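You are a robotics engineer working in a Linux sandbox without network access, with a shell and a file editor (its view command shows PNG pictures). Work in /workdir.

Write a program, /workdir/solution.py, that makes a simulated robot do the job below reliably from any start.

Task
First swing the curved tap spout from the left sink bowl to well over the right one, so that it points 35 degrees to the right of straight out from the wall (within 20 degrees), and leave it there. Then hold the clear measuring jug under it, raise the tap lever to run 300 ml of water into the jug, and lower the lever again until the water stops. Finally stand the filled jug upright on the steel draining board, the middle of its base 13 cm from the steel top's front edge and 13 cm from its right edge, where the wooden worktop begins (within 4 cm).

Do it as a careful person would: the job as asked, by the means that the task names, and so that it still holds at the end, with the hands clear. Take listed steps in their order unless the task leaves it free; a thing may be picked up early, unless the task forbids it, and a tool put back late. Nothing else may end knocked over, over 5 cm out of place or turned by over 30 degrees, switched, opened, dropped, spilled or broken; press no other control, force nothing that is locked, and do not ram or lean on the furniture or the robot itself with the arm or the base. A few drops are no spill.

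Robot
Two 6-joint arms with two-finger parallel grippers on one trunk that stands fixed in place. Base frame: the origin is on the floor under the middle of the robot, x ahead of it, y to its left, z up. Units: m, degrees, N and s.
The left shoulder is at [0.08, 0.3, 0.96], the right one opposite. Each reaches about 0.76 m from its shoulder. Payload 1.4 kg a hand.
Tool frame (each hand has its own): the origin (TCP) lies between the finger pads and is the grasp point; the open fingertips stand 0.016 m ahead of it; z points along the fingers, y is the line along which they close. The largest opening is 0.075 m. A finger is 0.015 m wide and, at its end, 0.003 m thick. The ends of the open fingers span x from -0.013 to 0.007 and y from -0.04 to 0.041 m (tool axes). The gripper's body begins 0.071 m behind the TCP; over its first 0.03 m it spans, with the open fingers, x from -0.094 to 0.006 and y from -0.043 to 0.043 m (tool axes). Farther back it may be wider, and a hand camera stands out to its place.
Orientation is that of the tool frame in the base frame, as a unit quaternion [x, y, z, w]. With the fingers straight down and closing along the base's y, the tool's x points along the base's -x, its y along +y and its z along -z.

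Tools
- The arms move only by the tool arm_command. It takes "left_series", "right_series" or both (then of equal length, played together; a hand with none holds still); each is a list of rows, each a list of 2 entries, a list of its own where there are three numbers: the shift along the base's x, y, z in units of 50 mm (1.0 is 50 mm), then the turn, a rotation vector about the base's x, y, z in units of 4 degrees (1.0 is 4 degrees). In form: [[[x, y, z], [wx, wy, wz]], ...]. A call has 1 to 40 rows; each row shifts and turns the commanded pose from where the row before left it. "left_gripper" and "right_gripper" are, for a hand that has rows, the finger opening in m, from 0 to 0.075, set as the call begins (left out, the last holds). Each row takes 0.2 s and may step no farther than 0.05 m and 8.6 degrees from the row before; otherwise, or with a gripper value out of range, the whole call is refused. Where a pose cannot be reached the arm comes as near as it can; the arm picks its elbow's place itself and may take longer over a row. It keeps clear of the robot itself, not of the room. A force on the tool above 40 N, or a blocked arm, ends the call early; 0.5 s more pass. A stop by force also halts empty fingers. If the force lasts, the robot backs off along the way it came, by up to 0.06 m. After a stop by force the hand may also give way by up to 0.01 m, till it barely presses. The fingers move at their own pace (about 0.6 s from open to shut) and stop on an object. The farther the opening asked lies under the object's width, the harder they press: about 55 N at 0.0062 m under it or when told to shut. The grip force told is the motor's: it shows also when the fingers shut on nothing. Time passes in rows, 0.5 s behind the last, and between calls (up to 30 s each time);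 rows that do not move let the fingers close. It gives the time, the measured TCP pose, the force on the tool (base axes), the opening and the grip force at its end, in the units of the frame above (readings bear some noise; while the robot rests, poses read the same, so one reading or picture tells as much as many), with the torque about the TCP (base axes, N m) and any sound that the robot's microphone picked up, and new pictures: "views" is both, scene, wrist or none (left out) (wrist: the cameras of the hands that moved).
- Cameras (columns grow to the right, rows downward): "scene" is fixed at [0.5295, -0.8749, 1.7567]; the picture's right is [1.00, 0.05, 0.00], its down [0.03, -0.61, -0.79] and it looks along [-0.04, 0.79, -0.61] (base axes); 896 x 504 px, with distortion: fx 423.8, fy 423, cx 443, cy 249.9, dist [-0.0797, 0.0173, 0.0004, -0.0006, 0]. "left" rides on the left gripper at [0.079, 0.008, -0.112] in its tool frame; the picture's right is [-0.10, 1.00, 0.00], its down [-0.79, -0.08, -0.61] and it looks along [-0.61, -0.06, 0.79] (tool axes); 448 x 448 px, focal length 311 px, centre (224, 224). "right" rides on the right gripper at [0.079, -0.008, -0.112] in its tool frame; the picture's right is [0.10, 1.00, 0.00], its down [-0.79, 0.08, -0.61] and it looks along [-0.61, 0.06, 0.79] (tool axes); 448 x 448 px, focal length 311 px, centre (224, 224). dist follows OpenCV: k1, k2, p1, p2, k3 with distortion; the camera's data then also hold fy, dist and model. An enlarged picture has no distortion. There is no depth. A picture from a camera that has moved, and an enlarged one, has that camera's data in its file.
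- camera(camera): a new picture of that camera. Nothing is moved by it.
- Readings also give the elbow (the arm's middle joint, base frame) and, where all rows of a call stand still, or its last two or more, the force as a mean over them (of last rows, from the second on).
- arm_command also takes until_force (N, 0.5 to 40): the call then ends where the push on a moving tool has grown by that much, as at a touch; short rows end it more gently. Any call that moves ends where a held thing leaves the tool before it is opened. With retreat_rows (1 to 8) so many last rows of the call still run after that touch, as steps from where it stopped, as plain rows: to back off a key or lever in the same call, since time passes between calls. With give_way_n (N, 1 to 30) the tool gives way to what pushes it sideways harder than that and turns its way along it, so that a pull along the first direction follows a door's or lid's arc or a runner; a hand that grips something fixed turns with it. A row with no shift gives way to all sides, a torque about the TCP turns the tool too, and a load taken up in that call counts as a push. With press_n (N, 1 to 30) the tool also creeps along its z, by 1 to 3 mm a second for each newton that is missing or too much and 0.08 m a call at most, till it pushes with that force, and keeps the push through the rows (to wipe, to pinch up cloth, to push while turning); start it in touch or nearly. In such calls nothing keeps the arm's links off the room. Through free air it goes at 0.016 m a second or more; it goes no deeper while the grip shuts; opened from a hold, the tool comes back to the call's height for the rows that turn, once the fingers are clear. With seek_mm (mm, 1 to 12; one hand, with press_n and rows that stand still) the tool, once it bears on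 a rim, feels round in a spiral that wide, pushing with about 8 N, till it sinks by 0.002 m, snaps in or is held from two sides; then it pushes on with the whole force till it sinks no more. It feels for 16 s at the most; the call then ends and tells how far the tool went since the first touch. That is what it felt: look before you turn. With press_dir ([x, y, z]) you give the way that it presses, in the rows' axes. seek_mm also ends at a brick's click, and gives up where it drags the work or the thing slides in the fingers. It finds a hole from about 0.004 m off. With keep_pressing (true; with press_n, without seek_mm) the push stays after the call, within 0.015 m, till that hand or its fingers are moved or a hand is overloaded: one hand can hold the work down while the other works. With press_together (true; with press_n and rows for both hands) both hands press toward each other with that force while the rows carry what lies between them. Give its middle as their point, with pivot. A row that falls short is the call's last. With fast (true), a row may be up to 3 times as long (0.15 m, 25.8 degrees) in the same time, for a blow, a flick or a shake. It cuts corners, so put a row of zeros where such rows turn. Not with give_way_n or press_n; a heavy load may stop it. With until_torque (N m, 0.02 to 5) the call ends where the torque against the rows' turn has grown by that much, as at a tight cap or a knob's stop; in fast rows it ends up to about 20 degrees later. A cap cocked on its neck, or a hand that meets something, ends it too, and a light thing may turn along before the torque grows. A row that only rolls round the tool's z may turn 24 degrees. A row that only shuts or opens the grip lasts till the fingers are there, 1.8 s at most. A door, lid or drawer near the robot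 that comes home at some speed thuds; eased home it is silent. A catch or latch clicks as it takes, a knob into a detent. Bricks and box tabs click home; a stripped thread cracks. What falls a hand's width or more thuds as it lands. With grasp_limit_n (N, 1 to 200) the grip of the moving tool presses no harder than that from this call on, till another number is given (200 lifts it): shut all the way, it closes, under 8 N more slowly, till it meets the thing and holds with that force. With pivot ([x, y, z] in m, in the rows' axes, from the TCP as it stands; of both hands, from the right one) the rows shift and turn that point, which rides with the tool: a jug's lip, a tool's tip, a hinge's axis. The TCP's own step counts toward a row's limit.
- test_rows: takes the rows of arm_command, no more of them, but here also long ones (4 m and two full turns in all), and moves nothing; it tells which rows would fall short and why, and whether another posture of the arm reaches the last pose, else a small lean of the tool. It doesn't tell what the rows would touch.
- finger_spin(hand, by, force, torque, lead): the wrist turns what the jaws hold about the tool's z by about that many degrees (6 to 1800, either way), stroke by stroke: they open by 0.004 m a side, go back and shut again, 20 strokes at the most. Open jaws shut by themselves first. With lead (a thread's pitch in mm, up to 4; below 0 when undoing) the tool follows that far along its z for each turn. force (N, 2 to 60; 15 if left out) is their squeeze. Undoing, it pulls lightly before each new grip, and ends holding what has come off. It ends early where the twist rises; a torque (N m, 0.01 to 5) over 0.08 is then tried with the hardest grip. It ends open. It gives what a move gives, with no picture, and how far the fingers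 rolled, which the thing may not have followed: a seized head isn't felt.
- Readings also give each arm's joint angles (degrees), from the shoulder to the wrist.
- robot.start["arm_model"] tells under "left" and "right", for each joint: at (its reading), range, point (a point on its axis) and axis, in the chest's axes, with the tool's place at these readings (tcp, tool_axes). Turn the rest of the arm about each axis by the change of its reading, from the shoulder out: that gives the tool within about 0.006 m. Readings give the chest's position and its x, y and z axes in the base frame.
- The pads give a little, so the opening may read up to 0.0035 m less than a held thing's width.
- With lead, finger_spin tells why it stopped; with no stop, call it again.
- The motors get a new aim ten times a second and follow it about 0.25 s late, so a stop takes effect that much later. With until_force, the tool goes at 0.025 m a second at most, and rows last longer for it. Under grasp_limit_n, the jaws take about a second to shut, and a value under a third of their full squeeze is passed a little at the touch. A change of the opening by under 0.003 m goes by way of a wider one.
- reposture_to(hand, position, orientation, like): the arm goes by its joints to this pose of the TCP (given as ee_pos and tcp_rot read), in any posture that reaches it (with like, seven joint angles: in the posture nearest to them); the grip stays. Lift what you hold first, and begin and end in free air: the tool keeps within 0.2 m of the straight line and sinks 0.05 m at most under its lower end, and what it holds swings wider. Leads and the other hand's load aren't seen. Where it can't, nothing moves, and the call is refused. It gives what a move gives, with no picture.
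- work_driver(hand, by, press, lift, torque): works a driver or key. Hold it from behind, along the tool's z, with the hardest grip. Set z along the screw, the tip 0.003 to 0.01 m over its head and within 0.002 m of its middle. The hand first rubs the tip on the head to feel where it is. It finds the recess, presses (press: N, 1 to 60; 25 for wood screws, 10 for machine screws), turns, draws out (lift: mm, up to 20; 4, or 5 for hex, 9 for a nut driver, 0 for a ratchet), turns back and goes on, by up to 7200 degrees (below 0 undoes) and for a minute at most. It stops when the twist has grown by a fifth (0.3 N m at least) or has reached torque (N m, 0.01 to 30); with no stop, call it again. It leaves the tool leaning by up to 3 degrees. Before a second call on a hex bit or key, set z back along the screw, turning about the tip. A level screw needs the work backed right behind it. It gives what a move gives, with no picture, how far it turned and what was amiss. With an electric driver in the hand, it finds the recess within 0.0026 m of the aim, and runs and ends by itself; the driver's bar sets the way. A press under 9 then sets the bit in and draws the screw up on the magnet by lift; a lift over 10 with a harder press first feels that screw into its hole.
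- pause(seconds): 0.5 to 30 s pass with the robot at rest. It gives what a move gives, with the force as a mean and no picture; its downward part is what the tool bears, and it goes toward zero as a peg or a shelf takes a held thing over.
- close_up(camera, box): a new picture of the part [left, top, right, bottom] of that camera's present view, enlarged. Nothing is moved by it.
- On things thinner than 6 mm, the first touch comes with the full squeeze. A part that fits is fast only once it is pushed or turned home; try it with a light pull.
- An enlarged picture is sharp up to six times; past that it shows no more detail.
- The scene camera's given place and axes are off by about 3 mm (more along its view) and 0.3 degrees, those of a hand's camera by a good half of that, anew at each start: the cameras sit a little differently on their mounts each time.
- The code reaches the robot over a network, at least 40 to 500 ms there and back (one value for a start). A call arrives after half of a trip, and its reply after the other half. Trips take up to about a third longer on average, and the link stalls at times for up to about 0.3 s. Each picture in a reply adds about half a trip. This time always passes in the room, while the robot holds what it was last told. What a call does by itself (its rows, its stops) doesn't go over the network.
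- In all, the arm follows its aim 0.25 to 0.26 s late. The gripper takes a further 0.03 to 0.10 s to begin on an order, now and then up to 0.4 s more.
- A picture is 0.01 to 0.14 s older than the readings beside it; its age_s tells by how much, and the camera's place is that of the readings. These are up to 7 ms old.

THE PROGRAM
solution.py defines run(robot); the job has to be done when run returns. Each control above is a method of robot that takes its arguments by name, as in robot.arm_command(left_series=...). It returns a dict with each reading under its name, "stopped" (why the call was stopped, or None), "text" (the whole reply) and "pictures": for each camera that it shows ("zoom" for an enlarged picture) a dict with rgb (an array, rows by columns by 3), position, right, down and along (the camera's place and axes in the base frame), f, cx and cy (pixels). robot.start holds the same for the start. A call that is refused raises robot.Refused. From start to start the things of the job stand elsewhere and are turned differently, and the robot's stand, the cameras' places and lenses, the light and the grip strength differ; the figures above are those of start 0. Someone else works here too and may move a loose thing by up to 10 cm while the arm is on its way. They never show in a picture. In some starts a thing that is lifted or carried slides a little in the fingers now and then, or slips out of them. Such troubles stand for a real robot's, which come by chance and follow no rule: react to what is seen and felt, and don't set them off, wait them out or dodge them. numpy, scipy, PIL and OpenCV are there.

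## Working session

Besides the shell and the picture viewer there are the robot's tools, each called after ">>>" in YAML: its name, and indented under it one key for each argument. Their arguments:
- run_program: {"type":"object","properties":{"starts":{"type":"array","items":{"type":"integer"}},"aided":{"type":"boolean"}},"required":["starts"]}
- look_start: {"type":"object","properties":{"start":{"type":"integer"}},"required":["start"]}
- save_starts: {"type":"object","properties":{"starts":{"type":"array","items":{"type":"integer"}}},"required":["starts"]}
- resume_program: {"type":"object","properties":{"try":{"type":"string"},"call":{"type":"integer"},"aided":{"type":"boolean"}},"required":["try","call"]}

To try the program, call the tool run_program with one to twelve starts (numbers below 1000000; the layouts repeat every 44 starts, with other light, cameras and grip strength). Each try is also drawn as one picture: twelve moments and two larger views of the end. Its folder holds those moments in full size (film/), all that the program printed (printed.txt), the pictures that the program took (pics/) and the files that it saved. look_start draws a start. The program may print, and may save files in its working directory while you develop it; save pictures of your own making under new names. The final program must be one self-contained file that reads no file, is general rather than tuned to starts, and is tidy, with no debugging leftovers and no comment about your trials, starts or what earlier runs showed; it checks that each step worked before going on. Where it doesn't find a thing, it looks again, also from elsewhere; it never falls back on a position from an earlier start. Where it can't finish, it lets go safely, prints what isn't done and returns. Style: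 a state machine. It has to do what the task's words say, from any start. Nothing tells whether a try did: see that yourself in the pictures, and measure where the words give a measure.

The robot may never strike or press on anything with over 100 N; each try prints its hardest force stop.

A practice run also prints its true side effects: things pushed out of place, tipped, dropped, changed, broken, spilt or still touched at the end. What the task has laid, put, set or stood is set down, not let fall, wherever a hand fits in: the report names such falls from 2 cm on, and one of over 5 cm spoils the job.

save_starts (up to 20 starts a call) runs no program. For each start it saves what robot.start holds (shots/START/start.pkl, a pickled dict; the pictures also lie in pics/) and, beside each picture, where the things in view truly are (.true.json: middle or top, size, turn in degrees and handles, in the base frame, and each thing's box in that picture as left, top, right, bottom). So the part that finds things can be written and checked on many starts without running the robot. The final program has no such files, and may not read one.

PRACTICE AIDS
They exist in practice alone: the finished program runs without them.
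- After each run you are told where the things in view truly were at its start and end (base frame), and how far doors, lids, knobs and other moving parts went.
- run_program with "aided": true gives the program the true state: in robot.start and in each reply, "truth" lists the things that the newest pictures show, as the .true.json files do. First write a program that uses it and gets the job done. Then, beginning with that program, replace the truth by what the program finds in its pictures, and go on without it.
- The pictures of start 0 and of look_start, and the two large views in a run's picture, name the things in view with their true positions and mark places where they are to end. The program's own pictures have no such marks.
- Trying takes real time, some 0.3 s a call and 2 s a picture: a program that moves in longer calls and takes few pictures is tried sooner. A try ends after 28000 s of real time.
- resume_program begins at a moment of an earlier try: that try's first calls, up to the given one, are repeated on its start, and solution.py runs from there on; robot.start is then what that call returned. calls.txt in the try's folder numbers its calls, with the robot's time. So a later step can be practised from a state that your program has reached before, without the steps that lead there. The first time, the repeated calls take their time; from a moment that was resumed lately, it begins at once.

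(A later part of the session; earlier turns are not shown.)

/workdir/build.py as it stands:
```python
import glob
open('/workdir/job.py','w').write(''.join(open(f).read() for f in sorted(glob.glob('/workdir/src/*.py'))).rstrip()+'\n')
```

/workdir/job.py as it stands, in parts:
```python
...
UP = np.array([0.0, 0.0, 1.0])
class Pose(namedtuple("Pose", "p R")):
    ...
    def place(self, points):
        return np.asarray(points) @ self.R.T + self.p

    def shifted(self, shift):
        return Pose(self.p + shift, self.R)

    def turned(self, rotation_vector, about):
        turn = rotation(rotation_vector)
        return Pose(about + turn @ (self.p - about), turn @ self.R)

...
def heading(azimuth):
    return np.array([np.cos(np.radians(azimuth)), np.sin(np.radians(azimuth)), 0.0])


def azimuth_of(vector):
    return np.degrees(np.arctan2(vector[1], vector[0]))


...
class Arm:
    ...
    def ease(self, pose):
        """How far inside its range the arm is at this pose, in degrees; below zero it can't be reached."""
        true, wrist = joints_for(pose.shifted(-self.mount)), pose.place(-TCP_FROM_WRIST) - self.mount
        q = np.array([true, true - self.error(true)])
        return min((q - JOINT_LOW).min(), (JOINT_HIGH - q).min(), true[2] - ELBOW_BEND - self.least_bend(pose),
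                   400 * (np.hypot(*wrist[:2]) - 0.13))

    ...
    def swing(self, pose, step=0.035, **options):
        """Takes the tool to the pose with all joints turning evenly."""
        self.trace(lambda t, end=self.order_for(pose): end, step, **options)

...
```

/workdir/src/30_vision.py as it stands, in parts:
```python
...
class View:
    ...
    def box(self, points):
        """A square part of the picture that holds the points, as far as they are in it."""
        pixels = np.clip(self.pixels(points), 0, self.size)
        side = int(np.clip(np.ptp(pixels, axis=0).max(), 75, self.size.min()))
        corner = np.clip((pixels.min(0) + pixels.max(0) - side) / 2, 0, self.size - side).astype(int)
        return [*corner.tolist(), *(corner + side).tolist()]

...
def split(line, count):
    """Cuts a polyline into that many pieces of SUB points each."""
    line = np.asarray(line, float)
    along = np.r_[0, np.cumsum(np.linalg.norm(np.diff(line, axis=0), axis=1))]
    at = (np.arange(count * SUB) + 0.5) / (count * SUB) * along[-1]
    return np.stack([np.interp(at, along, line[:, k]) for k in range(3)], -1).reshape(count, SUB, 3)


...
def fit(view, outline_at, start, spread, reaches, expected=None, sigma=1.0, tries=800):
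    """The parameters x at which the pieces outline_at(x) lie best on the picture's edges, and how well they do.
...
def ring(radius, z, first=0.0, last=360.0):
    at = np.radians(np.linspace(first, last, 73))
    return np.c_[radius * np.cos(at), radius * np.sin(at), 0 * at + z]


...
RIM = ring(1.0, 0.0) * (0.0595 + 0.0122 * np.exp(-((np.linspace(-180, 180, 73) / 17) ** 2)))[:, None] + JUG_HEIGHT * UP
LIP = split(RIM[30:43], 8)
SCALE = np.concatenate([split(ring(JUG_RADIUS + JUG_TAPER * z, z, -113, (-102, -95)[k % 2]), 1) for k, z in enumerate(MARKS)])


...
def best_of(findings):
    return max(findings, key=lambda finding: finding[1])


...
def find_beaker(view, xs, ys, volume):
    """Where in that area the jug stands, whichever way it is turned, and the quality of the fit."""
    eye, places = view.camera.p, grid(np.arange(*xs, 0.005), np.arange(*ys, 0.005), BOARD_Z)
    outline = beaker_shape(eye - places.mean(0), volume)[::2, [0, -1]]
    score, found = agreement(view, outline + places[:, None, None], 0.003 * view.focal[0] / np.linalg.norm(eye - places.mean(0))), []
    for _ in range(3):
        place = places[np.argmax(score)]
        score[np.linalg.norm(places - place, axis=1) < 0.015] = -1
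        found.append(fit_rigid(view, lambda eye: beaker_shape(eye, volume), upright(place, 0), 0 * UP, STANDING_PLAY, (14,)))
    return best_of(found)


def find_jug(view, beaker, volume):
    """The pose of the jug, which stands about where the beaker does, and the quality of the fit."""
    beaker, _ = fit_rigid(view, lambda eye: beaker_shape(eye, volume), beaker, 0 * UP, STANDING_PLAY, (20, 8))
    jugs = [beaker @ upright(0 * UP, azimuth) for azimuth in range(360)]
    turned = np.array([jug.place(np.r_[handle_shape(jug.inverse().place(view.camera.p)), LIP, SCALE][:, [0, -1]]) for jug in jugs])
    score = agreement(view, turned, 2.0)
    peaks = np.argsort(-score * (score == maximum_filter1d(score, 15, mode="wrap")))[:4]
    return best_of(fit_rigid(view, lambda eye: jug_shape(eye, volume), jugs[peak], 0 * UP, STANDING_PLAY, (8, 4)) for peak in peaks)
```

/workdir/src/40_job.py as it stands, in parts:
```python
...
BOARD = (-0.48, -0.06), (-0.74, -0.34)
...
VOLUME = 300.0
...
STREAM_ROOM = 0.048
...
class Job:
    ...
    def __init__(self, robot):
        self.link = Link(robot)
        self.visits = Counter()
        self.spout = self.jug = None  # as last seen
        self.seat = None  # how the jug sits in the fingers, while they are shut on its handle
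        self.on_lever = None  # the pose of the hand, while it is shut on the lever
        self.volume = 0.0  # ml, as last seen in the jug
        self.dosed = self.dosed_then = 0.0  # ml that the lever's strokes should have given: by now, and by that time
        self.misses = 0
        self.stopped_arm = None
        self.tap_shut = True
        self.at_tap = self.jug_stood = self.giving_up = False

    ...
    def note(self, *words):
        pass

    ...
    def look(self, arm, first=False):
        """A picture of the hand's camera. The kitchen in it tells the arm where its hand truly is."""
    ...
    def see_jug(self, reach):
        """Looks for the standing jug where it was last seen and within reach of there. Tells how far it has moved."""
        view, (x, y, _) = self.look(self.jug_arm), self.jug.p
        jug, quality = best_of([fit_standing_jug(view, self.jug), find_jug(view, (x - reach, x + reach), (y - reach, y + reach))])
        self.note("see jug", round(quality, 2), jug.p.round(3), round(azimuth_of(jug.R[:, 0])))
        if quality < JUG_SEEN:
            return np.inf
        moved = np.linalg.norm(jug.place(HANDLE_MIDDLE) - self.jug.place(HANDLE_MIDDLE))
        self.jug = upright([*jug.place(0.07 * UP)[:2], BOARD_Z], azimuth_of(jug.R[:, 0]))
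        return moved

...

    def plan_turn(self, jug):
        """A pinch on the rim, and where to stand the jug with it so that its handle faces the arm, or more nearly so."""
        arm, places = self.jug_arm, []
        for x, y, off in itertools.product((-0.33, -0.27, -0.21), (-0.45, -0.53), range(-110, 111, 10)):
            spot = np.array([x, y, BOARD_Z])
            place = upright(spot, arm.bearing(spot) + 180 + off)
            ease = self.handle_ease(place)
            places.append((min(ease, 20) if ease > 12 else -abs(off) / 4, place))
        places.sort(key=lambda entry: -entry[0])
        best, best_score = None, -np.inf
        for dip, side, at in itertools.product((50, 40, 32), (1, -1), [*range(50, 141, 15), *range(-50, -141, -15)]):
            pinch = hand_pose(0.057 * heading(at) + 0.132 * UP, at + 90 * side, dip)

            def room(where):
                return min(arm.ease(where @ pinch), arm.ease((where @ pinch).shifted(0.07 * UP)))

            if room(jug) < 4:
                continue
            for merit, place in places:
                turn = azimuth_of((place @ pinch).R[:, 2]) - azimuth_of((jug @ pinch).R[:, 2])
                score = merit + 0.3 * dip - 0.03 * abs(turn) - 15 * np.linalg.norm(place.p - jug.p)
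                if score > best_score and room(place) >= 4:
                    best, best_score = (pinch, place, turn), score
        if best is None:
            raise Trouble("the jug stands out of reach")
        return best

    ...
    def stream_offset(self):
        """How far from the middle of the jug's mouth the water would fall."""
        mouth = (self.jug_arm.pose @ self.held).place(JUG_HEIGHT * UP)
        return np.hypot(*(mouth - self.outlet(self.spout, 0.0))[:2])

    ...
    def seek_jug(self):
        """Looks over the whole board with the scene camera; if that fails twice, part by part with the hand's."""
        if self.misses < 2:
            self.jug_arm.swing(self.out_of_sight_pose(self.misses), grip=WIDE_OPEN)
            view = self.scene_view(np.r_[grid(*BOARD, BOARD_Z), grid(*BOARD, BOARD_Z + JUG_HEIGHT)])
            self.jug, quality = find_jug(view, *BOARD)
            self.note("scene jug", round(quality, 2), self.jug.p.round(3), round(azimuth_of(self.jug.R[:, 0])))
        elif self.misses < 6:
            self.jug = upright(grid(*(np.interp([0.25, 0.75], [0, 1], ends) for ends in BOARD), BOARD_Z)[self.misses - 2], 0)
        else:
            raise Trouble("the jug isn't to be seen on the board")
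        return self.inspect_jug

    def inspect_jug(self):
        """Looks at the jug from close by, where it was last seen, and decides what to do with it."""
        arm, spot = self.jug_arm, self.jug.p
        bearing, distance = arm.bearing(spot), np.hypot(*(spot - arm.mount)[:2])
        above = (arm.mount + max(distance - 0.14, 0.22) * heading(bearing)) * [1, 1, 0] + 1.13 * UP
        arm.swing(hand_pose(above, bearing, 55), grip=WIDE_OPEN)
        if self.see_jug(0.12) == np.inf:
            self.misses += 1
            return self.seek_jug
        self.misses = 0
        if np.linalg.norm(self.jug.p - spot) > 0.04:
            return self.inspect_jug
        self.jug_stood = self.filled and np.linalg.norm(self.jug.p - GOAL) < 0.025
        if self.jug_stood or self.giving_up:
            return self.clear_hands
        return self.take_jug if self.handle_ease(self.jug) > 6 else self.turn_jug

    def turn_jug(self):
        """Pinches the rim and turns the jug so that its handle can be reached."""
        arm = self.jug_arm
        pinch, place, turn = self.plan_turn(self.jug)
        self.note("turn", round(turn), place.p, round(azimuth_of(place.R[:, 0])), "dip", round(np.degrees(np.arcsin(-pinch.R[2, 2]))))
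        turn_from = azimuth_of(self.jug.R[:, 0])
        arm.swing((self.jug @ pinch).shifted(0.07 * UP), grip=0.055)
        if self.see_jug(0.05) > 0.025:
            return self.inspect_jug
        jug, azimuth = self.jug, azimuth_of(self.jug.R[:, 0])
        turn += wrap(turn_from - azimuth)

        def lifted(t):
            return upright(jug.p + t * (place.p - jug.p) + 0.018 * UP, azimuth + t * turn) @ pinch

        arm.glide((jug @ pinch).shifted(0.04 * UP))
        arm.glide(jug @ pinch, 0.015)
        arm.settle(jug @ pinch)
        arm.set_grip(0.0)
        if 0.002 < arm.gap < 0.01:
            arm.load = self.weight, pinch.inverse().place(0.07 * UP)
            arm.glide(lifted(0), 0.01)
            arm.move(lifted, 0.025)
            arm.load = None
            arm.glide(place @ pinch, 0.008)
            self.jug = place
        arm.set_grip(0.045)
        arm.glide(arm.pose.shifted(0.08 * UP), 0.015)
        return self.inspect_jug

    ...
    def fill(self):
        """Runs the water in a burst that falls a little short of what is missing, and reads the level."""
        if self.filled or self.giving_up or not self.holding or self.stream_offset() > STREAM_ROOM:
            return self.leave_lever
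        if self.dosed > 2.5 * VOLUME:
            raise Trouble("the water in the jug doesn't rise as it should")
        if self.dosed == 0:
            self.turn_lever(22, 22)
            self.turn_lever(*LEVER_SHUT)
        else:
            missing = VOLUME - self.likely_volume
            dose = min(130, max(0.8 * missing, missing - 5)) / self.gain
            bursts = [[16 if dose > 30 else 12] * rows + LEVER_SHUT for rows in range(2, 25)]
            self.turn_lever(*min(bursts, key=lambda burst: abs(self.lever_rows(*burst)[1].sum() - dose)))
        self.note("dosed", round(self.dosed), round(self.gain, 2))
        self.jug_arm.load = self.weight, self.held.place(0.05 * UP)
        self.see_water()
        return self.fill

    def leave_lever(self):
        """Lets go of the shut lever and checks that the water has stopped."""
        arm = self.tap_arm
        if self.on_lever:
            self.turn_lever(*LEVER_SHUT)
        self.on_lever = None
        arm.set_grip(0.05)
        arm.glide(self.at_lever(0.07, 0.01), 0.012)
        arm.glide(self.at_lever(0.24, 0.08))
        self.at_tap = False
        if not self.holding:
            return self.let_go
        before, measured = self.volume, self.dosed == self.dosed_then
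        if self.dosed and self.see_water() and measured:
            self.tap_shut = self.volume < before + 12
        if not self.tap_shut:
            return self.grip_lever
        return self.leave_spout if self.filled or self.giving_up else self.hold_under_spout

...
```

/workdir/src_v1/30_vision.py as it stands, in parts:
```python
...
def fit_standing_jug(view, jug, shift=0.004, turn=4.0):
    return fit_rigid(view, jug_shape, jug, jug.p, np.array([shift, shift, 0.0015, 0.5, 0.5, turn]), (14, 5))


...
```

```bash
cd /workdir && cat src/10_geometry.py src/20_arm.py
```

```text
"""Swings the spout over the right bowl, runs 300 ml into the measuring jug and stands it on the draining board."""
import itertools
from collections import Counter, namedtuple

import cv2
import numpy as np
from scipy.ndimage import gaussian_filter1d, maximum_filter1d
from scipy.spatial.transform import Rotation

# ---------------------------------------------------------------- geometry (m, degrees)

UP = np.array([0.0, 0.0, 1.0])


class Pose(namedtuple("Pose", "p R")):
    """A place p and axes R (as columns)."""

    def __matmul__(self, other):
        return Pose(self.p + self.R @ other.p, self.R @ other.R)

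    def inverse(self):
        return Pose(-self.R.T @ self.p, self.R.T)

    def place(self, points):
        return np.asarray(points) @ self.R.T + self.p

    def shifted(self, shift):
        return Pose(self.p + shift, self.R)

    def turned(self, rotation_vector, about):
        turn = rotation(rotation_vector)
        return Pose(about + turn @ (self.p - about), turn @ self.R)

    def towards(self, other, part):
        return Pose(self.p + part * (other.p - self.p), rotation(part * turn_between(self, other)) @ self.R)


def rotation(vector):
    return Rotation.from_rotvec(np.radians(vector)).as_matrix()


def turn_between(a, b):
    return np.degrees(Rotation.from_matrix(b.R @ a.R.T).as_rotvec())


def heading(azimuth):
    return np.array([np.cos(np.radians(azimuth)), np.sin(np.radians(azimuth)), 0.0])


def azimuth_of(vector):
    return np.degrees(np.arctan2(vector[1], vector[0]))


def wrap(angle):
    return (angle + 180) % 360 - 180


def upright(position, azimuth):
    return Pose(np.asarray(position, float), rotation(azimuth * UP))


def hand_pose(position, azimuth, dip):
    """Fingers pointing along the azimuth and dip degrees down, closing level, with the hand's camera below them."""
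    z = heading(azimuth) * np.cos(np.radians(dip)) - UP * np.sin(np.radians(dip))
    y = heading(azimuth + 90)
    return Pose(np.asarray(position, float), np.c_[np.cross(y, z), y, z])


# ---------------------------------------------------------------- the arms

MOUNT = {"left": np.array([0.06, 0.3, 0.96]), "right": np.array([0.06, -0.3, 0.96])}
SHOULDER, UPPER_ARM, FOREARM, WRIST, ELBOW_BEND = 0.02, 0.264, 0.2522, 0.074, 13.74
TCP_FROM_WRIST = np.array([0.0438, 0.0, 0.1664])
JOINT_LOW = np.array([-148.0, -60.0, 20.0, -88.0, -88.0, -118.0])
JOINT_HIGH = np.array([148.0, 118.0, 170.0, 88.0, 88.0, 118.0])
JOINT_STIFFNESS = np.array([80.0, 80.0, 80.0, 10.0, 10.0, 10.0])  # N m per radian
LEAST_BEND = 13.0  # a straighter elbow can't be steered
FIRST_DOUBT, DRIFT = np.repeat([0.5, 3.0, 0.007], 3), np.repeat([0.15, 0.3, 0.0015], 3)  # arm, wrist, mount
WIDE_OPEN = 0.075
ROW_TIME = 0.2
FINGER = np.array([[0.008, 0, 0.017], [0.008, 0.004, 0.017], [-0.013, 0, 0.017], [0.007, 0.026, -0.056],
                   [0.007, 0, -0.07], [0.007, 0.026, -0.07], [-0.09, 0, -0.07]])
GRIPPER_FACE = np.array([[0.007, y, z] for y in (-0.1, 0.1) for z in (-0.062, -0.12)])


def joints_for(pose, least_bend=0.0):
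    """The joint angles for a pose that is given from the arm's mount; beyond reach, those of the stretched arm."""
    wrist = pose.place(-TCP_FROM_WRIST)
    yaw = azimuth_of(wrist)
    out, side, z = heading(yaw), heading(yaw + 90), pose.R[:, 2]
    lean = np.arctan2(z @ out, z[2]) % (2 * np.pi)
    r, h = wrist @ out - WRIST * np.sin(lean) - SHOULDER, wrist[2] - WRIST * np.cos(lean)
    cosine = (r * r + h * h - UPPER_ARM**2 - FOREARM**2) / (2 * UPPER_ARM * FOREARM)
    bend = np.arccos(np.clip(cosine, -1, np.cos(np.radians(least_bend))))
    lift = np.degrees(np.arctan2(r, h) - np.arctan2(FOREARM * np.sin(bend), UPPER_ARM + FOREARM * np.cos(bend)))
    elbow = np.degrees(bend) + ELBOW_BEND
    x = out * np.cos(lean) - UP * np.sin(lean)
    roll = np.degrees(np.arctan2(pose.R[:, 0] @ np.cross(z, x), pose.R[:, 0] @ x))
    return np.array([yaw, lift, elbow, wrap(np.degrees(lean) - lift - elbow), np.degrees(np.arcsin(z @ side)), roll])


def chain(q):
    """The tool's pose from the arm's mount, and its shift (m) and turn (radians) for a radian of each joint, as rows."""
    out, side = heading(q[0]), heading(q[0] + 90)
    leans = np.radians([q[1], q[1] + q[2] - ELBOW_BEND, q[1] + q[2] + q[3]])
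    links = np.outer(np.sin(leans), out) + np.outer(np.cos(leans), UP)
    points = np.cumsum([0 * UP, SHOULDER * out, *(links.T * [UPPER_ARM, FOREARM, WRIST]).T, 0 * UP], axis=0)
    x = np.cross(side, links[2])
    R = np.c_[x, side, links[2]] @ rotation([-q[4], 0, 0]) @ rotation([0, 0, q[5]])
    tool, axes = Pose(points[-1] + R @ TCP_FROM_WRIST, R), np.array([UP, side, side, side, -x, R[:, 2]])
    return tool, np.c_[np.cross(axes, tool.p - points), axes]


HOME_MOTION = chain(np.array([0.0, 5.0, 87.0, 88.0, 0.0, 0.0]))[1][:, :3]  # the tool's shifts, straight ahead with the fingers down


class Trouble(Exception):
    """A step that can't be done."""


class Stopped(Exception):
    """A move of that arm ended early."""

    def __init__(self, arm):
        self.arm = arm


class Link:
    """The robot, with its newest readings."""

    def __init__(self, robot):
        self.robot, self.readings, self.arms = robot, robot.start, []

    def call(self, control, **arguments):
        try:
            reply = getattr(self.robot, control)(**arguments)
        except self.robot.Refused as refusal:
            raise Trouble(f"{control} was refused: {refusal}") from refusal
        if "left_ee_pos" in reply:
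            self.readings = reply
        return reply


class Arm:
    """One arm. Its poses are those that the hand truly has in the sink's frame, as far as its camera has shown."""

    def __init__(self, link, side, sink):
        self.link, self.side = link, side
        link.arms.append(self)
        self.mount = MOUNT[side] - sink
        self.offsets = np.zeros(6)  # of the joints, from their readings
        self.doubt = np.diag(FIRST_DOUBT**2)  # the covariance of offsets and mount
        self.load = None  # a weight (N) and its centre in the tool frame
        self.told = self.read_joints

    def reading(self, name):
        return self.link.readings[f"{self.side}_{name}"]

    @property
    def gap(self):
        return self.reading("finger_gap")

    @property
    def read_pose(self):
        return Pose(np.array(self.reading("ee_pos")), Rotation.from_quat(self.reading("tcp_rot")).as_matrix())

    @property
    def read_joints(self):
        return joints_for(self.read_pose.shifted(-MOUNT[self.side]))

    @property
    def pose(self):
        return self.pose_at(self.read_joints)

    @property
    def aim(self):
        """Where the hand would be if its joints had no friction."""
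        return self.pose_at(self.told + self.sag(self.told + self.sag(self.told)))

    def error(self, q):
        """The true joint angles less the readings q: the offsets, and what undoes the shift they give the home posture."""
        motion, shift = chain(q)[1], self.offsets @ HOME_MOTION
        return self.offsets - np.linalg.solve(motion @ motion.T + 0.015**2 * np.eye(6), motion[:, :3] @ shift)

    def pose_at(self, q):
        return chain(q + self.error(q))[0].shifted(self.mount)

    def least_bend(self, pose):
        """The straightest that the elbow truly gets on the way to this pose; its error grows as the arm stretches."""
        out = pose.place(-TCP_FROM_WRIST) - self.mount
        shift, bends = np.radians(self.offsets) @ HOME_MOTION @ out / np.linalg.norm(out), np.radians(np.arange(LEAST_BEND, 40))
        return np.degrees(bends + max(shift, 0) / 0.129 * bends / (bends**2 + 0.143**2)).min()

    def joints(self, pose):
        """The readings at which the hand is at this pose, or as near it as the arm reaches."""
        q = true = joints_for(pose.shifted(-self.mount), self.least_bend(pose))
        for _ in range(10):
            q = true - self.error(q)
        return q

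    def sag(self, q):
        """How far the load bends the soft joints."""
        if self.load is None:
            return np.zeros(6)
        (tool, motion), (weight, centre) = chain(q + self.error(q)), self.load
        return np.degrees(motion @ np.r_[-weight * UP, np.cross(tool.R @ centre, -weight * UP)] / JOINT_STIFFNESS)

    def order_for(self, pose):
        q = self.joints(pose)
        return q - self.sag(q)

    def bearing(self, point):
        return azimuth_of(point - self.mount)

    def ease(self, pose):
        """How far inside its range the arm is at this pose, in degrees; below zero it can't be reached."""
        true, wrist = joints_for(pose.shifted(-self.mount)), pose.place(-TCP_FROM_WRIST) - self.mount
        q = np.array([true, true - self.error(true)])
        return min((q - JOINT_LOW).min(), (JOINT_HIGH - q).min(), true[2] - ELBOW_BEND - self.least_bend(pose),
                   400 * (np.hypot(*wrist[:2]) - 0.13))

    def learn(self, seen, clearly):
        """A Kalman step for the offsets and the mount: the hand was seen at this pose, by things about 0.3 m ahead."""
        def miss_with(state):
            self.offsets, self.mount = state[:6], state[6:]
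            pose = self.pose
            return np.r_[seen.p - pose.p, turn_between(pose, seen)]

        doubt, blur = self.doubt + np.diag(DRIFT**2), np.diag(np.repeat([0.0012, 0.2], 3) * (1 if clearly else 2))
        blur[:3, 3:] = np.cross(seen.R @ [-0.09, 0.0, 0.29], np.radians(blur[3:, 3:])).T
        state = before = np.r_[self.offsets, self.mount]
        for _ in range(3):
            slope = np.stack([miss_with(state) - miss_with(state + d) for d in 1e-4 * np.eye(9)], -1) / 1e-4
            miss = miss_with(state) + slope @ (state - before)
            if miss @ np.linalg.solve(slope @ doubt @ slope.T + blur @ blur.T, miss) > 40:
                doubt = doubt + np.diag(FIRST_DOUBT**2) if clearly else doubt / 4
            gain = doubt @ slope.T @ np.linalg.inv(slope @ doubt @ slope.T + blur @ blur.T)
            state = before + gain @ miss
        self.offsets, self.mount, self.doubt = state[:6], state[6:], doubt - gain @ slope @ doubt

    def follow(self, orders, grip=None):
        """Plays the joint angles as rows, with more between them where a step is too long."""
        options, path = {} if grip is None else {f"{self.side}_gripper": grip}, [self.told]
        for order in np.clip(orders, JOINT_LOW, JOINT_HIGH):
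            a, b = chain(path[-1])[0], chain(order)[0]
            extra = max(np.linalg.norm(b.p - a.p) / 0.047, np.linalg.norm(turn_between(a, b)) / 8.2)
            path += [*np.linspace(path[-1], order, int(extra) + 2)[1:]]
        for first in range(0, len(path) - 1, 40):
            part = path[first:first + 41]
            poses = [chain(q)[0] for q in part]
            rows = [[((b.p - a.p) / 0.05).tolist(), (turn_between(a, b) / 4).tolist()] for a, b in zip(poses, poses[1:])]
            reply = self.link.call("arm_command", **{f"{self.side}_series": rows}, **options)
            self.told = part[-1]
            if reply["stopped"] or any("out of reach" in name for name in reply):
                for arm in self.link.arms if reply["stopped"] else [self]:
                    arm.told = arm.read_joints - arm.sag(arm.read_joints)
                raise Stopped(self)

    def trace(self, order_at, step, **options):
        """Follows the joint angles order_at(0..1) from where the arm was told to be, at about step m a row.

        Where the joints' errors change much it goes slower, since they change at a limited pace."""
        lag = self.told - order_at(0.0)
        path = np.clip([order_at(t) + (1 - t) * lag for t in np.linspace(0, 1, 61)], JOINT_LOW, JOINT_HIGH)
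        poses = [chain(q)[0] for q in path]
        ways = [max(np.linalg.norm(b.p - a.p), 0.006 * np.linalg.norm(turn_between(a, b))) for a, b in zip(poses, poses[1:])]
        turns, slips = (np.abs(np.diff(angles, axis=0)).max(1) for angles in (path, [self.error(q) for q in path]))
        along = np.r_[0, np.cumsum(np.max([ways, 0.005 * turns, step / 0.8 * slips], axis=0))]
        times = np.linspace(0, 1, int(1.3 * along[-1] / step) + 3)[1:]
        eased = along[-1] * (times - 0.3 * np.sin(2 * np.pi * times) / (2 * np.pi))
        self.follow(np.stack([np.interp(eased, along, joint) for joint in path.T], -1), **options)

    def move(self, pose_at, step, **options):
        self.trace(lambda t: self.order_for(pose_at(t)), step, **options)

    def glide(self, pose, step=0.025, **options):
        """Takes the tool to the pose along a straight line."""
        start = self.aim
        self.move(lambda t: start.towards(pose, t), step, **options)

    def swing(self, pose, step=0.035, **options):
        """Takes the tool to the pose with all joints turning evenly."""
        self.trace(lambda t, end=self.order_for(pose): end, step, **options)

    def settle(self, pose, within=0.004):
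        """Asks for more until the tool, which friction holds back, is at the pose."""
        for _ in range(3):
            if not within < np.linalg.norm(self.pose_at(self.joints(pose)).p - self.pose.p) < 0.06:
                break
            order = self.told + self.joints(pose) - self.read_joints
            order = joints_for(chain(order)[0], LEAST_BEND - 3)
            self.trace(lambda t: order, 0.02)

        self.follow([self.told] * 3, grip=opening)

    def view(self, box=None):
        """A new picture of the hand's camera, or of a part of it, with the hand itself left out."""
        if box is None:
            picture = self.link.call("camera", camera=self.side)["pictures"][self.side]
        else:
            picture = self.link.call("close_up", camera=self.side, box=box)["pictures"]["zoom"]
        view, hand = View(picture, self.pose @ self.read_pose.inverse()), self.pose
        for side in 1, -1:
            view.hide(hand.place((FINGER + [0, self.gap / 2, 0]) * [1, side, 1]))
        view.hide(hand.place(GRIPPER_FACE))
        return view
```

```bash
cd /workdir && cat dev/harness.py dev/wrapper.py lg.sh t40.py t41.py; cat dev/probe_jug.py; ls runs | tail -30
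```

```text
import os; os.environ['OMP_NUM_THREADS']='1'; os.environ['OPENBLAS_NUM_THREADS']='1'
import sys,pickle,time,traceback
sys.path.insert(0,'/workdir')
import numpy as np, job
from job import *
cv2.setNumThreads(1); np.set_printoptions(suppress=True,linewidth=200)
def where(depth=2):
    fr=sys._getframe(depth); names=[]
    while fr and fr.f_code.co_name!='run':
        if fr.f_code.co_name not in('call','follow','trace','move','<lambda>','<module>','<genexpr>','wrapped'): names.append(fr.f_code.co_name)
        fr=fr.f_back
    return '/'.join(names[::-1])
class Proxy:
    """logs every call; hides the truth from the program"""
    limit=420
    def __init__(s,robot):
        s.r=robot; s.start=robot.start; s.Refused=robot.Refused; s.f=open('log.txt','w'); s.n=0; s.truth={}; s.job=None; s.kept=[]; s.note(robot.start); s.t0=time.time(); s.read={}
    def log(s,*a): print(*a,file=s.f,flush=True)
    def note(s,r):
        for t in r.get('truth',[]) or []: s.truth[t['name']]=t
    def tr(s):
        T=s.truth
        if 'measuring jug' not in T or 'tap spout' not in T: return ''
        j=T['measuring jug']; o=np.array(T['tap spout']['pivot']); p=np.array(j['centre'])-o-0.0135*heading(j['yaw'])
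        return f"TRUE jug {p[:2].round(3)} yaw {j.get('yaw')} tilt {j.get('tilt')} foot {j.get('foot_top_z',[0])[0]} "+' '.join(f"{k[4:]} {v.get('now')}" for k,v in T.items() if k.startswith('tap'))
    def __getattr__(s,name):
        def call(**k):
            if s.n>s.limit or time.time()-s.t0>2400: s.log('HARNESS LIMIT'); raise SystemExit('harness limit')
            try: r=getattr(s.r,name)(**k)
            except s.Refused as e: s.log('REFUSED',name,e); raise
            s.n+=1; s.note(r); tag=where(); J=s.job
            if 'left_ee_pos' in r: s.read={a:b for a,b in r.items() if a.startswith(('left_','right_'))}
            if name=='arm_command':
                for h in('left','right'):
                    if h+'_series' in k:
                        arm=[a for a in(J.tap_arm,J.jug_arm) if a.side==h][0]; aim=chain(arm.told)[0].shifted(MOUNT[h])
                        for sh,tu in k[h+'_series']: aim=Pose(aim.p+0.05*np.array(sh),rotation(4*np.array(tu))@aim.R)
                        P=Pose(np.array(r[h+'_ee_pos']),Rotation.from_quat(r[h+'_tcp_rot']).as_matrix()); K=arm.pose_at(joints_for(P.shifted(-MOUNT[h])))
                        extra={a:b for a,b in r.items() if not a.startswith(('left_','right_','chest')) and 'allow a turn' not in a and a not in('text','pictures','truth','t','stopped','stops so far')}
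                        s.log(f"#{s.n} t={r['t']:.1f} {tag} {h[0]} at={np.round(K.p,3)} err={np.round((P.p-aim.p)*1000).astype(int)} dq={np.round(joints_for(P.shifted(-MOUNT[h]))-joints_for(aim.shifted(-MOUNT[h])),1)[1:5]} F={r[h+'_wrist_force']} gap={r[h+'_finger_gap']}",r['stopped'] or '',extra or '')
            else:
                s.log(f"#{s.n} {tag} {name}",s.tr() if 'pictures' in r and r['pictures'] else '')
                for cam,pic in (r.get('pictures') or {}).items():
                    pic=dict(pic); pic['png']=cv2.imencode('.png',pic.pop('rgb'))[1]
                    st={a.side:(a.mount,a.offsets) for a in(getattr(J,'tap_arm',None),getattr(J,'jug_arm',None)) if a}
                    s.kept.append(dict(tag=tag,cam=k.get('camera'),zoom=cam=='zoom',pic=pic,truth=dict(s.truth),read=s.read,n=s.n,arms=st,held=J.held if J.seat is not None else None,seat=J.seat,jug=getattr(J,'jug',None),volume=getattr(J,'volume',None),to_sink=getattr(J,'to_sink',None)))
            return r
        return call
def run(robot,cls=Job):
    p=Proxy(robot); j=p.job=cls(p); j.note=lambda *a:p.log('     >',*a)
    try: j.run()
    except Exception: p.log(traceback.format_exc()); print(traceback.format_exc()[-300:])
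    finally: pickle.dump(p.kept,open('kept.pkl','wb')); p.log('real',round(time.time()-p.t0),'cpu',round(time.process_time()))
import sys; sys.path.insert(0,'/workdir/dev')
from harness import run
#!/bin/bash
# lg.sh run [pattern]
sed 's/mixer knob/mk/; s/hold_under_spout/hus/; s/look_at_held_jug/lah/; s/ F=\[[^]]*\]//; s/ rot=\[[^]]*\]//; s/  */ /g' runs/$1/log.txt | grep -v "view camera $" | cut -c1-190 | grep -E "${2:-.}"
# dataset of standing-jug wrist views (whole + zoom) with kitchen-corrected cameras
import sys,re,os; sys.path.insert(0,'dev')
from tools import *
def one(run):
    out=[]
    K=kept(run)
    for i,k in enumerate(K):
        if 'see_jug' in k['tag'] and not k['zoom'] and 'measuring jug' in k['truth'] and i+1<len(K) and K[i+1]['zoom']:
            z=K[i+1]; a=arm_of(z); zv=a.view([0]*4); a.link.set(k); v=a.view()
            out.append(dict(run=run,n=k['n'],tag=k['tag'].replace('probe/','').split('/')[0],view=v,zoom=zv,jug=jug_of(z),wet=k['volume'] or 0))
            v.tone=v.tone.astype(np.float16); zv.tone=zv.tone.astype(np.float16)
    return out
if __name__=='__main__':
    old=pickle.load(open('dev/zooms.pkl','rb')) if os.path.exists('dev/zooms.pkl') else []
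    runs=[r for r in sorted(os.listdir('runs')) if r[:3] in sys.argv[1:] and os.path.exists(f'runs/{r}/kept.pkl') and r not in {d['run'] for d in old}]
    D=old+sum(Pool(2).map(one,runs),[]); pickle.dump(D,open('dev/zooms.pkl','wb')); print(len(D),[ (i,d['run'][9:],d['tag'][:2]) for i,d in enumerate(D)][len(old):],D[0]['zoom'].size)
import sys; sys.path.insert(0,'dev')
from tools import *
D=pickle.load(open('dev/zooms.pkl','rb'))
def one(i):
    d=D[i]; v,z=d['view'],d['zoom']; v.tone=v.tone.astype(np.float32); z.tone=z.tone.astype(np.float32); J=d['jug']; x,y,_=J.p; t=time.time(); w=d['wet']
    r=.1
    b,qb=find_beaker(v,(x-r+.033,x+r+.033),(y-r-.021,y+r-.021),w); t1=time.time()-t
    j,q=find_jug(z,b,w); t=time.time()-t
    l,ql=fit_rigid(z,lambda e:jug_shape(e,w),J,0*UP,STANDING_PLAY,(20,8,4))
    out=heading(azimuth_of(J.p-v.camera.p)+(90,-90,60,-60)[i%4]); far=J.p+.14*out
    n,qn=find_beaker(v,(far[0]-.06,far[0]+.06),(far[1]-.06,far[1]+.06),w)
    o,qo=find_jug(z,J.shifted(.03*heading(i*77)),w)
    e=lambda j:(np.hypot(*(j.place(.07*UP)-J.p)[:2])*1000,wrap(azimuth_of(j.R[:,0])-azimuth_of(J.R[:,0])))
    return (*e(j),q,*e(l),ql,e(n)[0],qn,e(o)[0],qo,e(b)[0],qb,t1,t)
R=np.array(Pool(2).map(one,range(len(D))))
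np.set_printoptions(precision=2); P=np.percentile
for tag in 'inspect_jug','turn_jug','take_jug':
  for wet in 0,1:
    m=np.array([d['tag']==tag and (d['wet']>0)==wet for d in D])
    if m.any(): r=R[m]; print(tag,'wet',wet,m.sum(),'pos',P(r[:,0],[50,90,100]),'yaw',P(abs(r[:,1]),[50,90,100]),'q',P(r[:,2],[0,10,50]),'qb',P(r[:,11],[0,10,50]),'bneg',P(r[r[:,6]>20,7],[50,90,100]),'offneg',P(np.r_[0,r[r[:,8]>12,9]],[50,100]),'t',r[:,12:].mean(0).round(1))
for i,(d,r) in enumerate(zip(D,R)):
    if r[0]>8 or abs(r[1])>5 or r[10]>10: print(i,d['run'],d['n'],d['tag'],d['wet'],r[:12])
import sys; sys.path.insert(0,'/workdir/dev')
import harness
from harness import *
class Probe(Job):
    def check_spout(self):
        self.spout=35; return self.probe
    def true(self):
        T=self.link.robot.truth; j=T['measuring jug']; o=np.array(T['tap spout']['pivot'])*[1,1,0]
        return upright(np.array([*j['centre'][:2],0.897])-0.0135*heading(j['yaw'])-o,j['yaw'])
    def see_jug(self,name):
        arm=self.jug_arm; v=self.look(arm); J=self.true()
        arm.view(v.box(J.place(np.r_[ring(0.06,-0.01),ring(0.11,0.04),ring(0.11,0.15)])))
    def inspect_jug(self,off=0):
        arm,spot=self.jug_arm,self.true().p
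        bearing,distance=arm.bearing(spot),np.hypot(*(spot-arm.mount)[:2])
        above=(spot-min(0.14,distance-0.22)*heading(bearing+off))*[1,1,0]+1.13*UP
        arm.swing(hand_pose(above,bearing+off,55),grip=WIDE_OPEN); self.see_jug(0)
    def turn_jug(self):
        arm=self.jug_arm; J=self.true(); pinch,place,turn=self.plan_turn(J); P=J@pinch
        arm.swing(P.shifted(0.06*UP-0.05*heading(azimuth_of(P.R[:,2]))),grip=0.055); self.see_jug(0); arm.glide(arm.aim.shifted(.03*UP))
    def take_jug(self):
        arm=self.jug_arm; J=self.true(); arm.swing(J@OVER_HANDLE,grip=WIDE_OPEN); self.see_jug(0)
    def seek_jug(self):
        self.jug_arm.swing(self.out_of_sight_pose(0),grip=WIDE_OPEN)
        self.scene_view(np.r_[grid(*BOARD,BOARD_Z),grid(*BOARD,BOARD_Z+JUG_HEIGHT)])
    def probe(self):
        self.seek_jug()
        for off in 0,-30,30: self.inspect_jug(off)
        self.inspect_jug(0)
        self.turn_jug()
        if self.handle_ease(self.true())>0: self.inspect_jug(0); self.take_jug()
def run(robot): harness.run(robot,Probe)
022_start1
022_start15
022_start16
022_start3
023_start0
023_start15
023_start16
023_start2
023_start3
023_start5
024_start5
025_start5
026_start5
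027_start5
028_start0
028_start15
028_start16
028_start5
028_start6
028_start9
029_start0
029_start12
029_start13
029_start14
029_start16
029_start17
029_start18
029_start2
029_start20
029_start4
```

```bash
cd /workdir && python3 - <<'EOF'
import re
p='src/40_job.py'; s=open(p).read()
def rep(a,b,n=1):
    global s
    assert s.count(a)==n,(a,s.count(a))
    s=s.replace(a,b)
rep('''        view, (x, y, _) = self.look(self.jug_arm), self.jug.p
        jug, quality = best_of([fit_standing_jug(view, self.jug), find_jug(view, (x - reach, x + reach), (y - reach, y + reach))])
''','''        whole, (x, y, _) = self.look(self.jug_arm), self.jug.p
        beaker = find_beaker(whole, (x - reach, x + reach), (y - reach, y + reach), self.volume)
        view = self.jug_arm.view(whole.box(beaker.place(JUG_BOUNDS)))
        jug, quality = find_jug(view, beaker, azimuth_of(self.jug.R[:, 0]), self.volume)
''')
rep('''            self.jug, quality = find_jug(view, *BOARD)
            self.note("scene jug", round(quality, 2), self.jug.p.round(3), round(azimuth_of(self.jug.R[:, 0])))
''','''            self.jug = find_beaker(view, *BOARD, self.volume)
            self.note("scene jug", self.jug.p.round(3))
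''')
rep('''    @property
    def filled(self):
        return self.likely_volume > VOLUME - 7

''','')
rep("self.at_tap = self.jug_stood = self.giving_up = False","self.at_tap = self.filled = self.jug_stood = self.giving_up = False")
rep('''        if self.filled or self.giving_up or not self.holding or self.stream_offset() > STREAM_ROOM:
''','''        self.filled = self.likely_volume > VOLUME - 7
        if self.filled or self.giving_up or not self.holding or self.stream_offset() > STREAM_ROOM:
''')
rep('''            self.tap_shut = self.volume < before + 12
''','''            self.tap_shut = self.volume < before + 12
        self.filled = self.likely_volume > VOLUME - 18
''')
rep('''                return min(arm.ease(where @ pinch), arm.ease((where @ pinch).shifted(0.07 * UP)))
''','''                return min(arm.ease(where @ pinch), arm.ease(self.over_rim(where @ pinch)))
''')
rep('''    def plan_turn(self, jug):
''','''    def over_rim(self, pinch):
        return pinch.shifted(0.06 * UP - 0.05 * heading(azimuth_of(pinch.R[:, 2])))

    def plan_turn(self, jug):
''')
rep("arm.swing((self.jug @ pinch).shifted(0.07 * UP), grip=0.055)","arm.swing(self.over_rim(self.jug @ pinch), grip=0.055)")
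rep("max(distance - 0.14, 0.22)","max(distance - 0.16, 0.22)")
open(p,'w').write(s)
p='src/30_vision.py'; s=open(p).read()
rep('''"""Where in that area the jug stands, whichever way it is turned, and the quality of the fit."""''','''"""Where in that area the jug most likely stands, whichever way it is turned."""''')
rep('''    return best_of(found)
''','''    return best_of(found)[0]
''')
rep('''def find_jug(view, beaker, volume):
    """The pose of the jug, which stands about where the beaker does, and the quality of the fit."""
''','''def find_jug(view, beaker, last_azimuth, volume):
    """The pose of the jug, which stands about where the beaker does, and the quality of the fit."""
''')
rep('''    peaks = np.argsort(-score * (score == maximum_filter1d(score, 15, mode="wrap")))[:4]
''','''    peaks = {*np.argsort(-score * (score == maximum_filter1d(score, 15, mode="wrap")))[:4], round(last_azimuth) % 360}
''')
rep('''LIP = split(RIM[30:43], 8)
''','''LIP = split(RIM[30:43], 8)
JUG_BOUNDS = np.r_[ring(0.06, -0.01), ring(0.11, 0.04), ring(0.11, 0.15)]
''')
open(p,'w').write(s)
EOF
python3 build.py && cp dev/wrapper.py solution.py && python3 -c "import job"
```

```text
(no output)
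```

>>> run_program:
  starts: [12,13,14,17,18,20]
  aided: true

```text
start 12: the program ran to its end; ended at 329 s after 127 calls; force stops 0; side effects: none; picture: runs/030_start12/film.png
truly, at the start (base frame, m): tap spout middle [0.753, 0.364, 1.173], turned to -45.0 degrees (shut 35.0, open -45.0); measuring jug middle [0.378, -0.171, 0.971], turned 99.0 degrees; steel draining board top [0.515, -0.17, 0.897], turned -90.0 degrees; power button middle [0.331, -0.363, 0.79], slid to -0.0 (shut 0.0, open 0.002); tumbler middle [0.52, -0.61, 0.946], turned -90.0 degrees; mug middle [0.48, -0.77, 0.947], turned 150.0 degrees
truly, at the end (base frame, m): tap spout middle [0.747, 0.298, 1.173], turned to 34.3 degrees (shut 35.0, open -45.0); measuring jug middle [0.435, -0.215, 0.969], turned 173.0 degrees; steel draining board top [0.515, -0.17, 0.897], turned -90.0 degrees; tap lever middle [0.792, 0.387, 1.007], turned to -0.0 degrees (shut 0.0, open 32.0)
truly, parts that move: tap spout turns from 35 (shut) to -45 (open) degrees: -45 at the start, -45 to 34.3 on the way, 34.3 at the end; power button slides from 0 (shut) to 2 (open) mm: -0 at the start, -0 to -0 on the way, -0 at the end; tap lever turns from 0 (shut) to 32 (open) degrees: 0 at the start, 0 to 18.8 on the way, -0 at the end; tap mixer knob turns from 0 (shut) to 60 (open) degrees: 0 at the start, -2.3 to 0 on the way, -2.1 at the end; start button slides from 0 (shut) to 2 (open) mm: -0 at the start, -0 to -0 on the way, -0 at the end
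Done: the jug holds 321 ml.

start 13: the program ran to its end; ended at 259 s after 92 calls; force stops 0; side effects: none; picture: runs/030_start13/film.png
truly, at the start (base frame, m): tap spout middle [0.753, 0.164, 1.173], turned to -45.0 degrees (shut 35.0, open -45.0); measuring jug middle [0.476, -0.41, 0.969], turned 67.0 degrees; steel draining board top [0.515, -0.37, 0.897], turned -90.0 degrees; power button middle [0.331, -0.564, 0.79], slid to -0.0 (shut 0.0, open 0.002)
truly, at the end (base frame, m): tap spout middle [0.747, 0.099, 1.173], turned to 34.1 degrees (shut 35.0, open -45.0); measuring jug middle [0.426, -0.409, 0.969], turned 138.0 degrees; steel draining board top [0.515, -0.37, 0.897], turned -90.0 degrees
truly, parts that move: tap spout turns from 35 (shut) to -45 (open) degrees: -45 at the start, -45 to 34.1 on the way, 34.1 at the end; power button slides from 0 (shut) to 2 (open) mm: -0 at the start, -0 to -0 on the way, -0 at the end; tap lever turns from 0 (shut) to 32 (open) degrees: 0 at the start, 0 to 18.5 on the way, -0 at the end; tap mixer knob turns from 0 (shut) to 60 (open) degrees: 0 at the start, -1.3 to 0 on the way, -1.3 at the end
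Done: the jug holds 296 ml.

start 14: the program ran to its end; ended at 230 s after 82 calls; force stops 0; side effects: none; picture: runs/030_start14/film.png
truly, at the start (base frame, m): tap spout middle [0.753, 0.164, 1.173], turned to -45.0 degrees (shut 35.0, open -45.0); measuring jug middle [0.579, -0.37, 0.969], turned 144.0 degrees; steel draining board top [0.515, -0.37, 0.897], turned -90.0 degrees; power button middle [0.331, -0.564, 0.79], slid to -0.0 (shut 0.0, open 0.002)
truly, at the end (base frame, m): tap spout middle [0.747, 0.098, 1.173], turned to 34.4 degrees (shut 35.0, open -45.0); measuring jug middle [0.422, -0.41, 0.969], turned 138.0 degrees; steel draining board top [0.515, -0.37, 0.897], turned -90.0 degrees
truly, parts that move: tap spout turns from 35 (shut) to -45 (open) degrees: -45 at the start, -45 to 34.4 on the way, 34.4 at the end; power button slides from 0 (shut) to 2 (open) mm: -0 at the start, -0 to -0 on the way, -0 at the end; tap lever turns from 0 (shut) to 32 (open) degrees: 0 at the start, 0 to 18 on the way, -0 at the end; tap mixer knob turns from 0 (shut) to 60 (open) degrees: 0 at the start, -2 to 0 on the way, -1.6 at the end
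Done: the jug holds 305 ml.

start 17: the program ran to its end; ended at 247 s after 88 calls; force stops 0; side effects: none; picture: runs/030_start17/film.png
truly, at the start (base frame, m): tap spout middle [0.753, 0.164, 1.173], turned to -45.0 degrees (shut 35.0, open -45.0); measuring jug middle [0.545, -0.418, 0.969], turned 180.0 degrees; steel draining board top [0.515, -0.37, 0.897], turned -90.0 degrees; power button middle [0.331, -0.564, 0.79], slid to -0.0 (shut 0.0, open 0.002)
truly, at the end (base frame, m): tap spout middle [0.747, 0.098, 1.173], turned to 34.6 degrees (shut 35.0, open -45.0); measuring jug middle [0.422, -0.409, 0.969], turned 144.0 degrees; steel draining board top [0.515, -0.37, 0.897], turned -90.0 degrees
truly, parts that move: tap spout turns from 35 (shut) to -45 (open) degrees: -45 at the start, -45 to 34.6 on the way, 34.6 at the end; power button slides from 0 (shut) to 2 (open) mm: -0 at the start, -0 to -0 on the way, -0 at the end; tap lever turns from 0 (shut) to 32 (open) degrees: 0 at the start, 0 to 18.6 on the way, -0 at the end; tap mixer knob turns from 0 (shut) to 60 (open) degrees: 0 at the start, -1.1 to 0.1 on the way, -1.1 at the end
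Done: the jug holds 296 ml.

start 18: the program ran to its end; ended at 226 s after 81 calls; force stops 0; side effects: none; picture: runs/030_start18/film.png
truly, at the start (base frame, m): tap spout middle [0.753, 0.164, 1.173], turned to -45.0 degrees (shut 35.0, open -45.0); measuring jug middle [0.447, -0.399, 0.969], turned -169.0 degrees; steel draining board top [0.515, -0.37, 0.897], turned -90.0 degrees; power button middle [0.331, -0.564, 0.79], slid to -0.0 (shut 0.0, open 0.002)
truly, at the end (base frame, m): tap spout middle [0.747, 0.098, 1.173], turned to 34.3 degrees (shut 35.0, open -45.0); measuring jug middle [0.422, -0.411, 0.969], turned 140.0 degrees; steel draining board top [0.515, -0.37, 0.897], turned -90.0 degrees
truly, parts that move: tap spout turns from 35 (shut) to -45 (open) degrees: -45 at the start, -45 to 34.3 on the way, 34.3 at the end; power button slides from 0 (shut) to 2 (open) mm: -0 at the start, -0 to -0 on the way, -0 at the end; tap lever turns from 0 (shut) to 32 (open) degrees: 0 at the start, 0 to 18.2 on the way, -0 at the end; tap mixer knob turns from 0 (shut) to 60 (open) degrees: 0 at the start, -1.8 to 0 on the way, -1.2 at the end
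Done: the jug holds 304 ml.

start 20: the program ran to its end; ended at 240 s after 77 calls; force stops 0; side effects: none; picture: runs/030_start20/film.png
truly, at the start (base frame, m): tap spout middle [0.753, 0.164, 1.173], turned to -45.0 degrees (shut 35.0, open -45.0); measuring jug middle [0.505, -0.315, 0.969], turned -140.0 degrees; steel draining board top [0.515, -0.37, 0.897], turned -90.0 degrees; power button middle [0.331, -0.564, 0.79], slid to -0.0 (shut 0.0, open 0.002)
truly, at the end (base frame, m): tap spout middle [0.747, 0.099, 1.173], turned to 33.9 degrees (shut 35.0, open -45.0); measuring jug middle [0.424, -0.411, 0.969], turned 141.0 degrees; steel draining board top [0.515, -0.37, 0.897], turned -90.0 degrees
truly, parts that move: tap spout turns from 35 (shut) to -45 (open) degrees: -45 at the start, -45 to 33.9 on the way, 33.9 at the end; power button slides from 0 (shut) to 2 (open) mm: -0 at the start, -0 to -0 on the way, -0 at the end; tap lever turns from 0 (shut) to 32 (open) degrees: 0 at the start, 0 to 18.4 on the way, -0 at the end; tap mixer knob turns from 0 (shut) to 60 (open) degrees: 0 at the start, -1.2 to 0 on the way, -1.1 at the end
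Done: the jug holds 305 ml.
```

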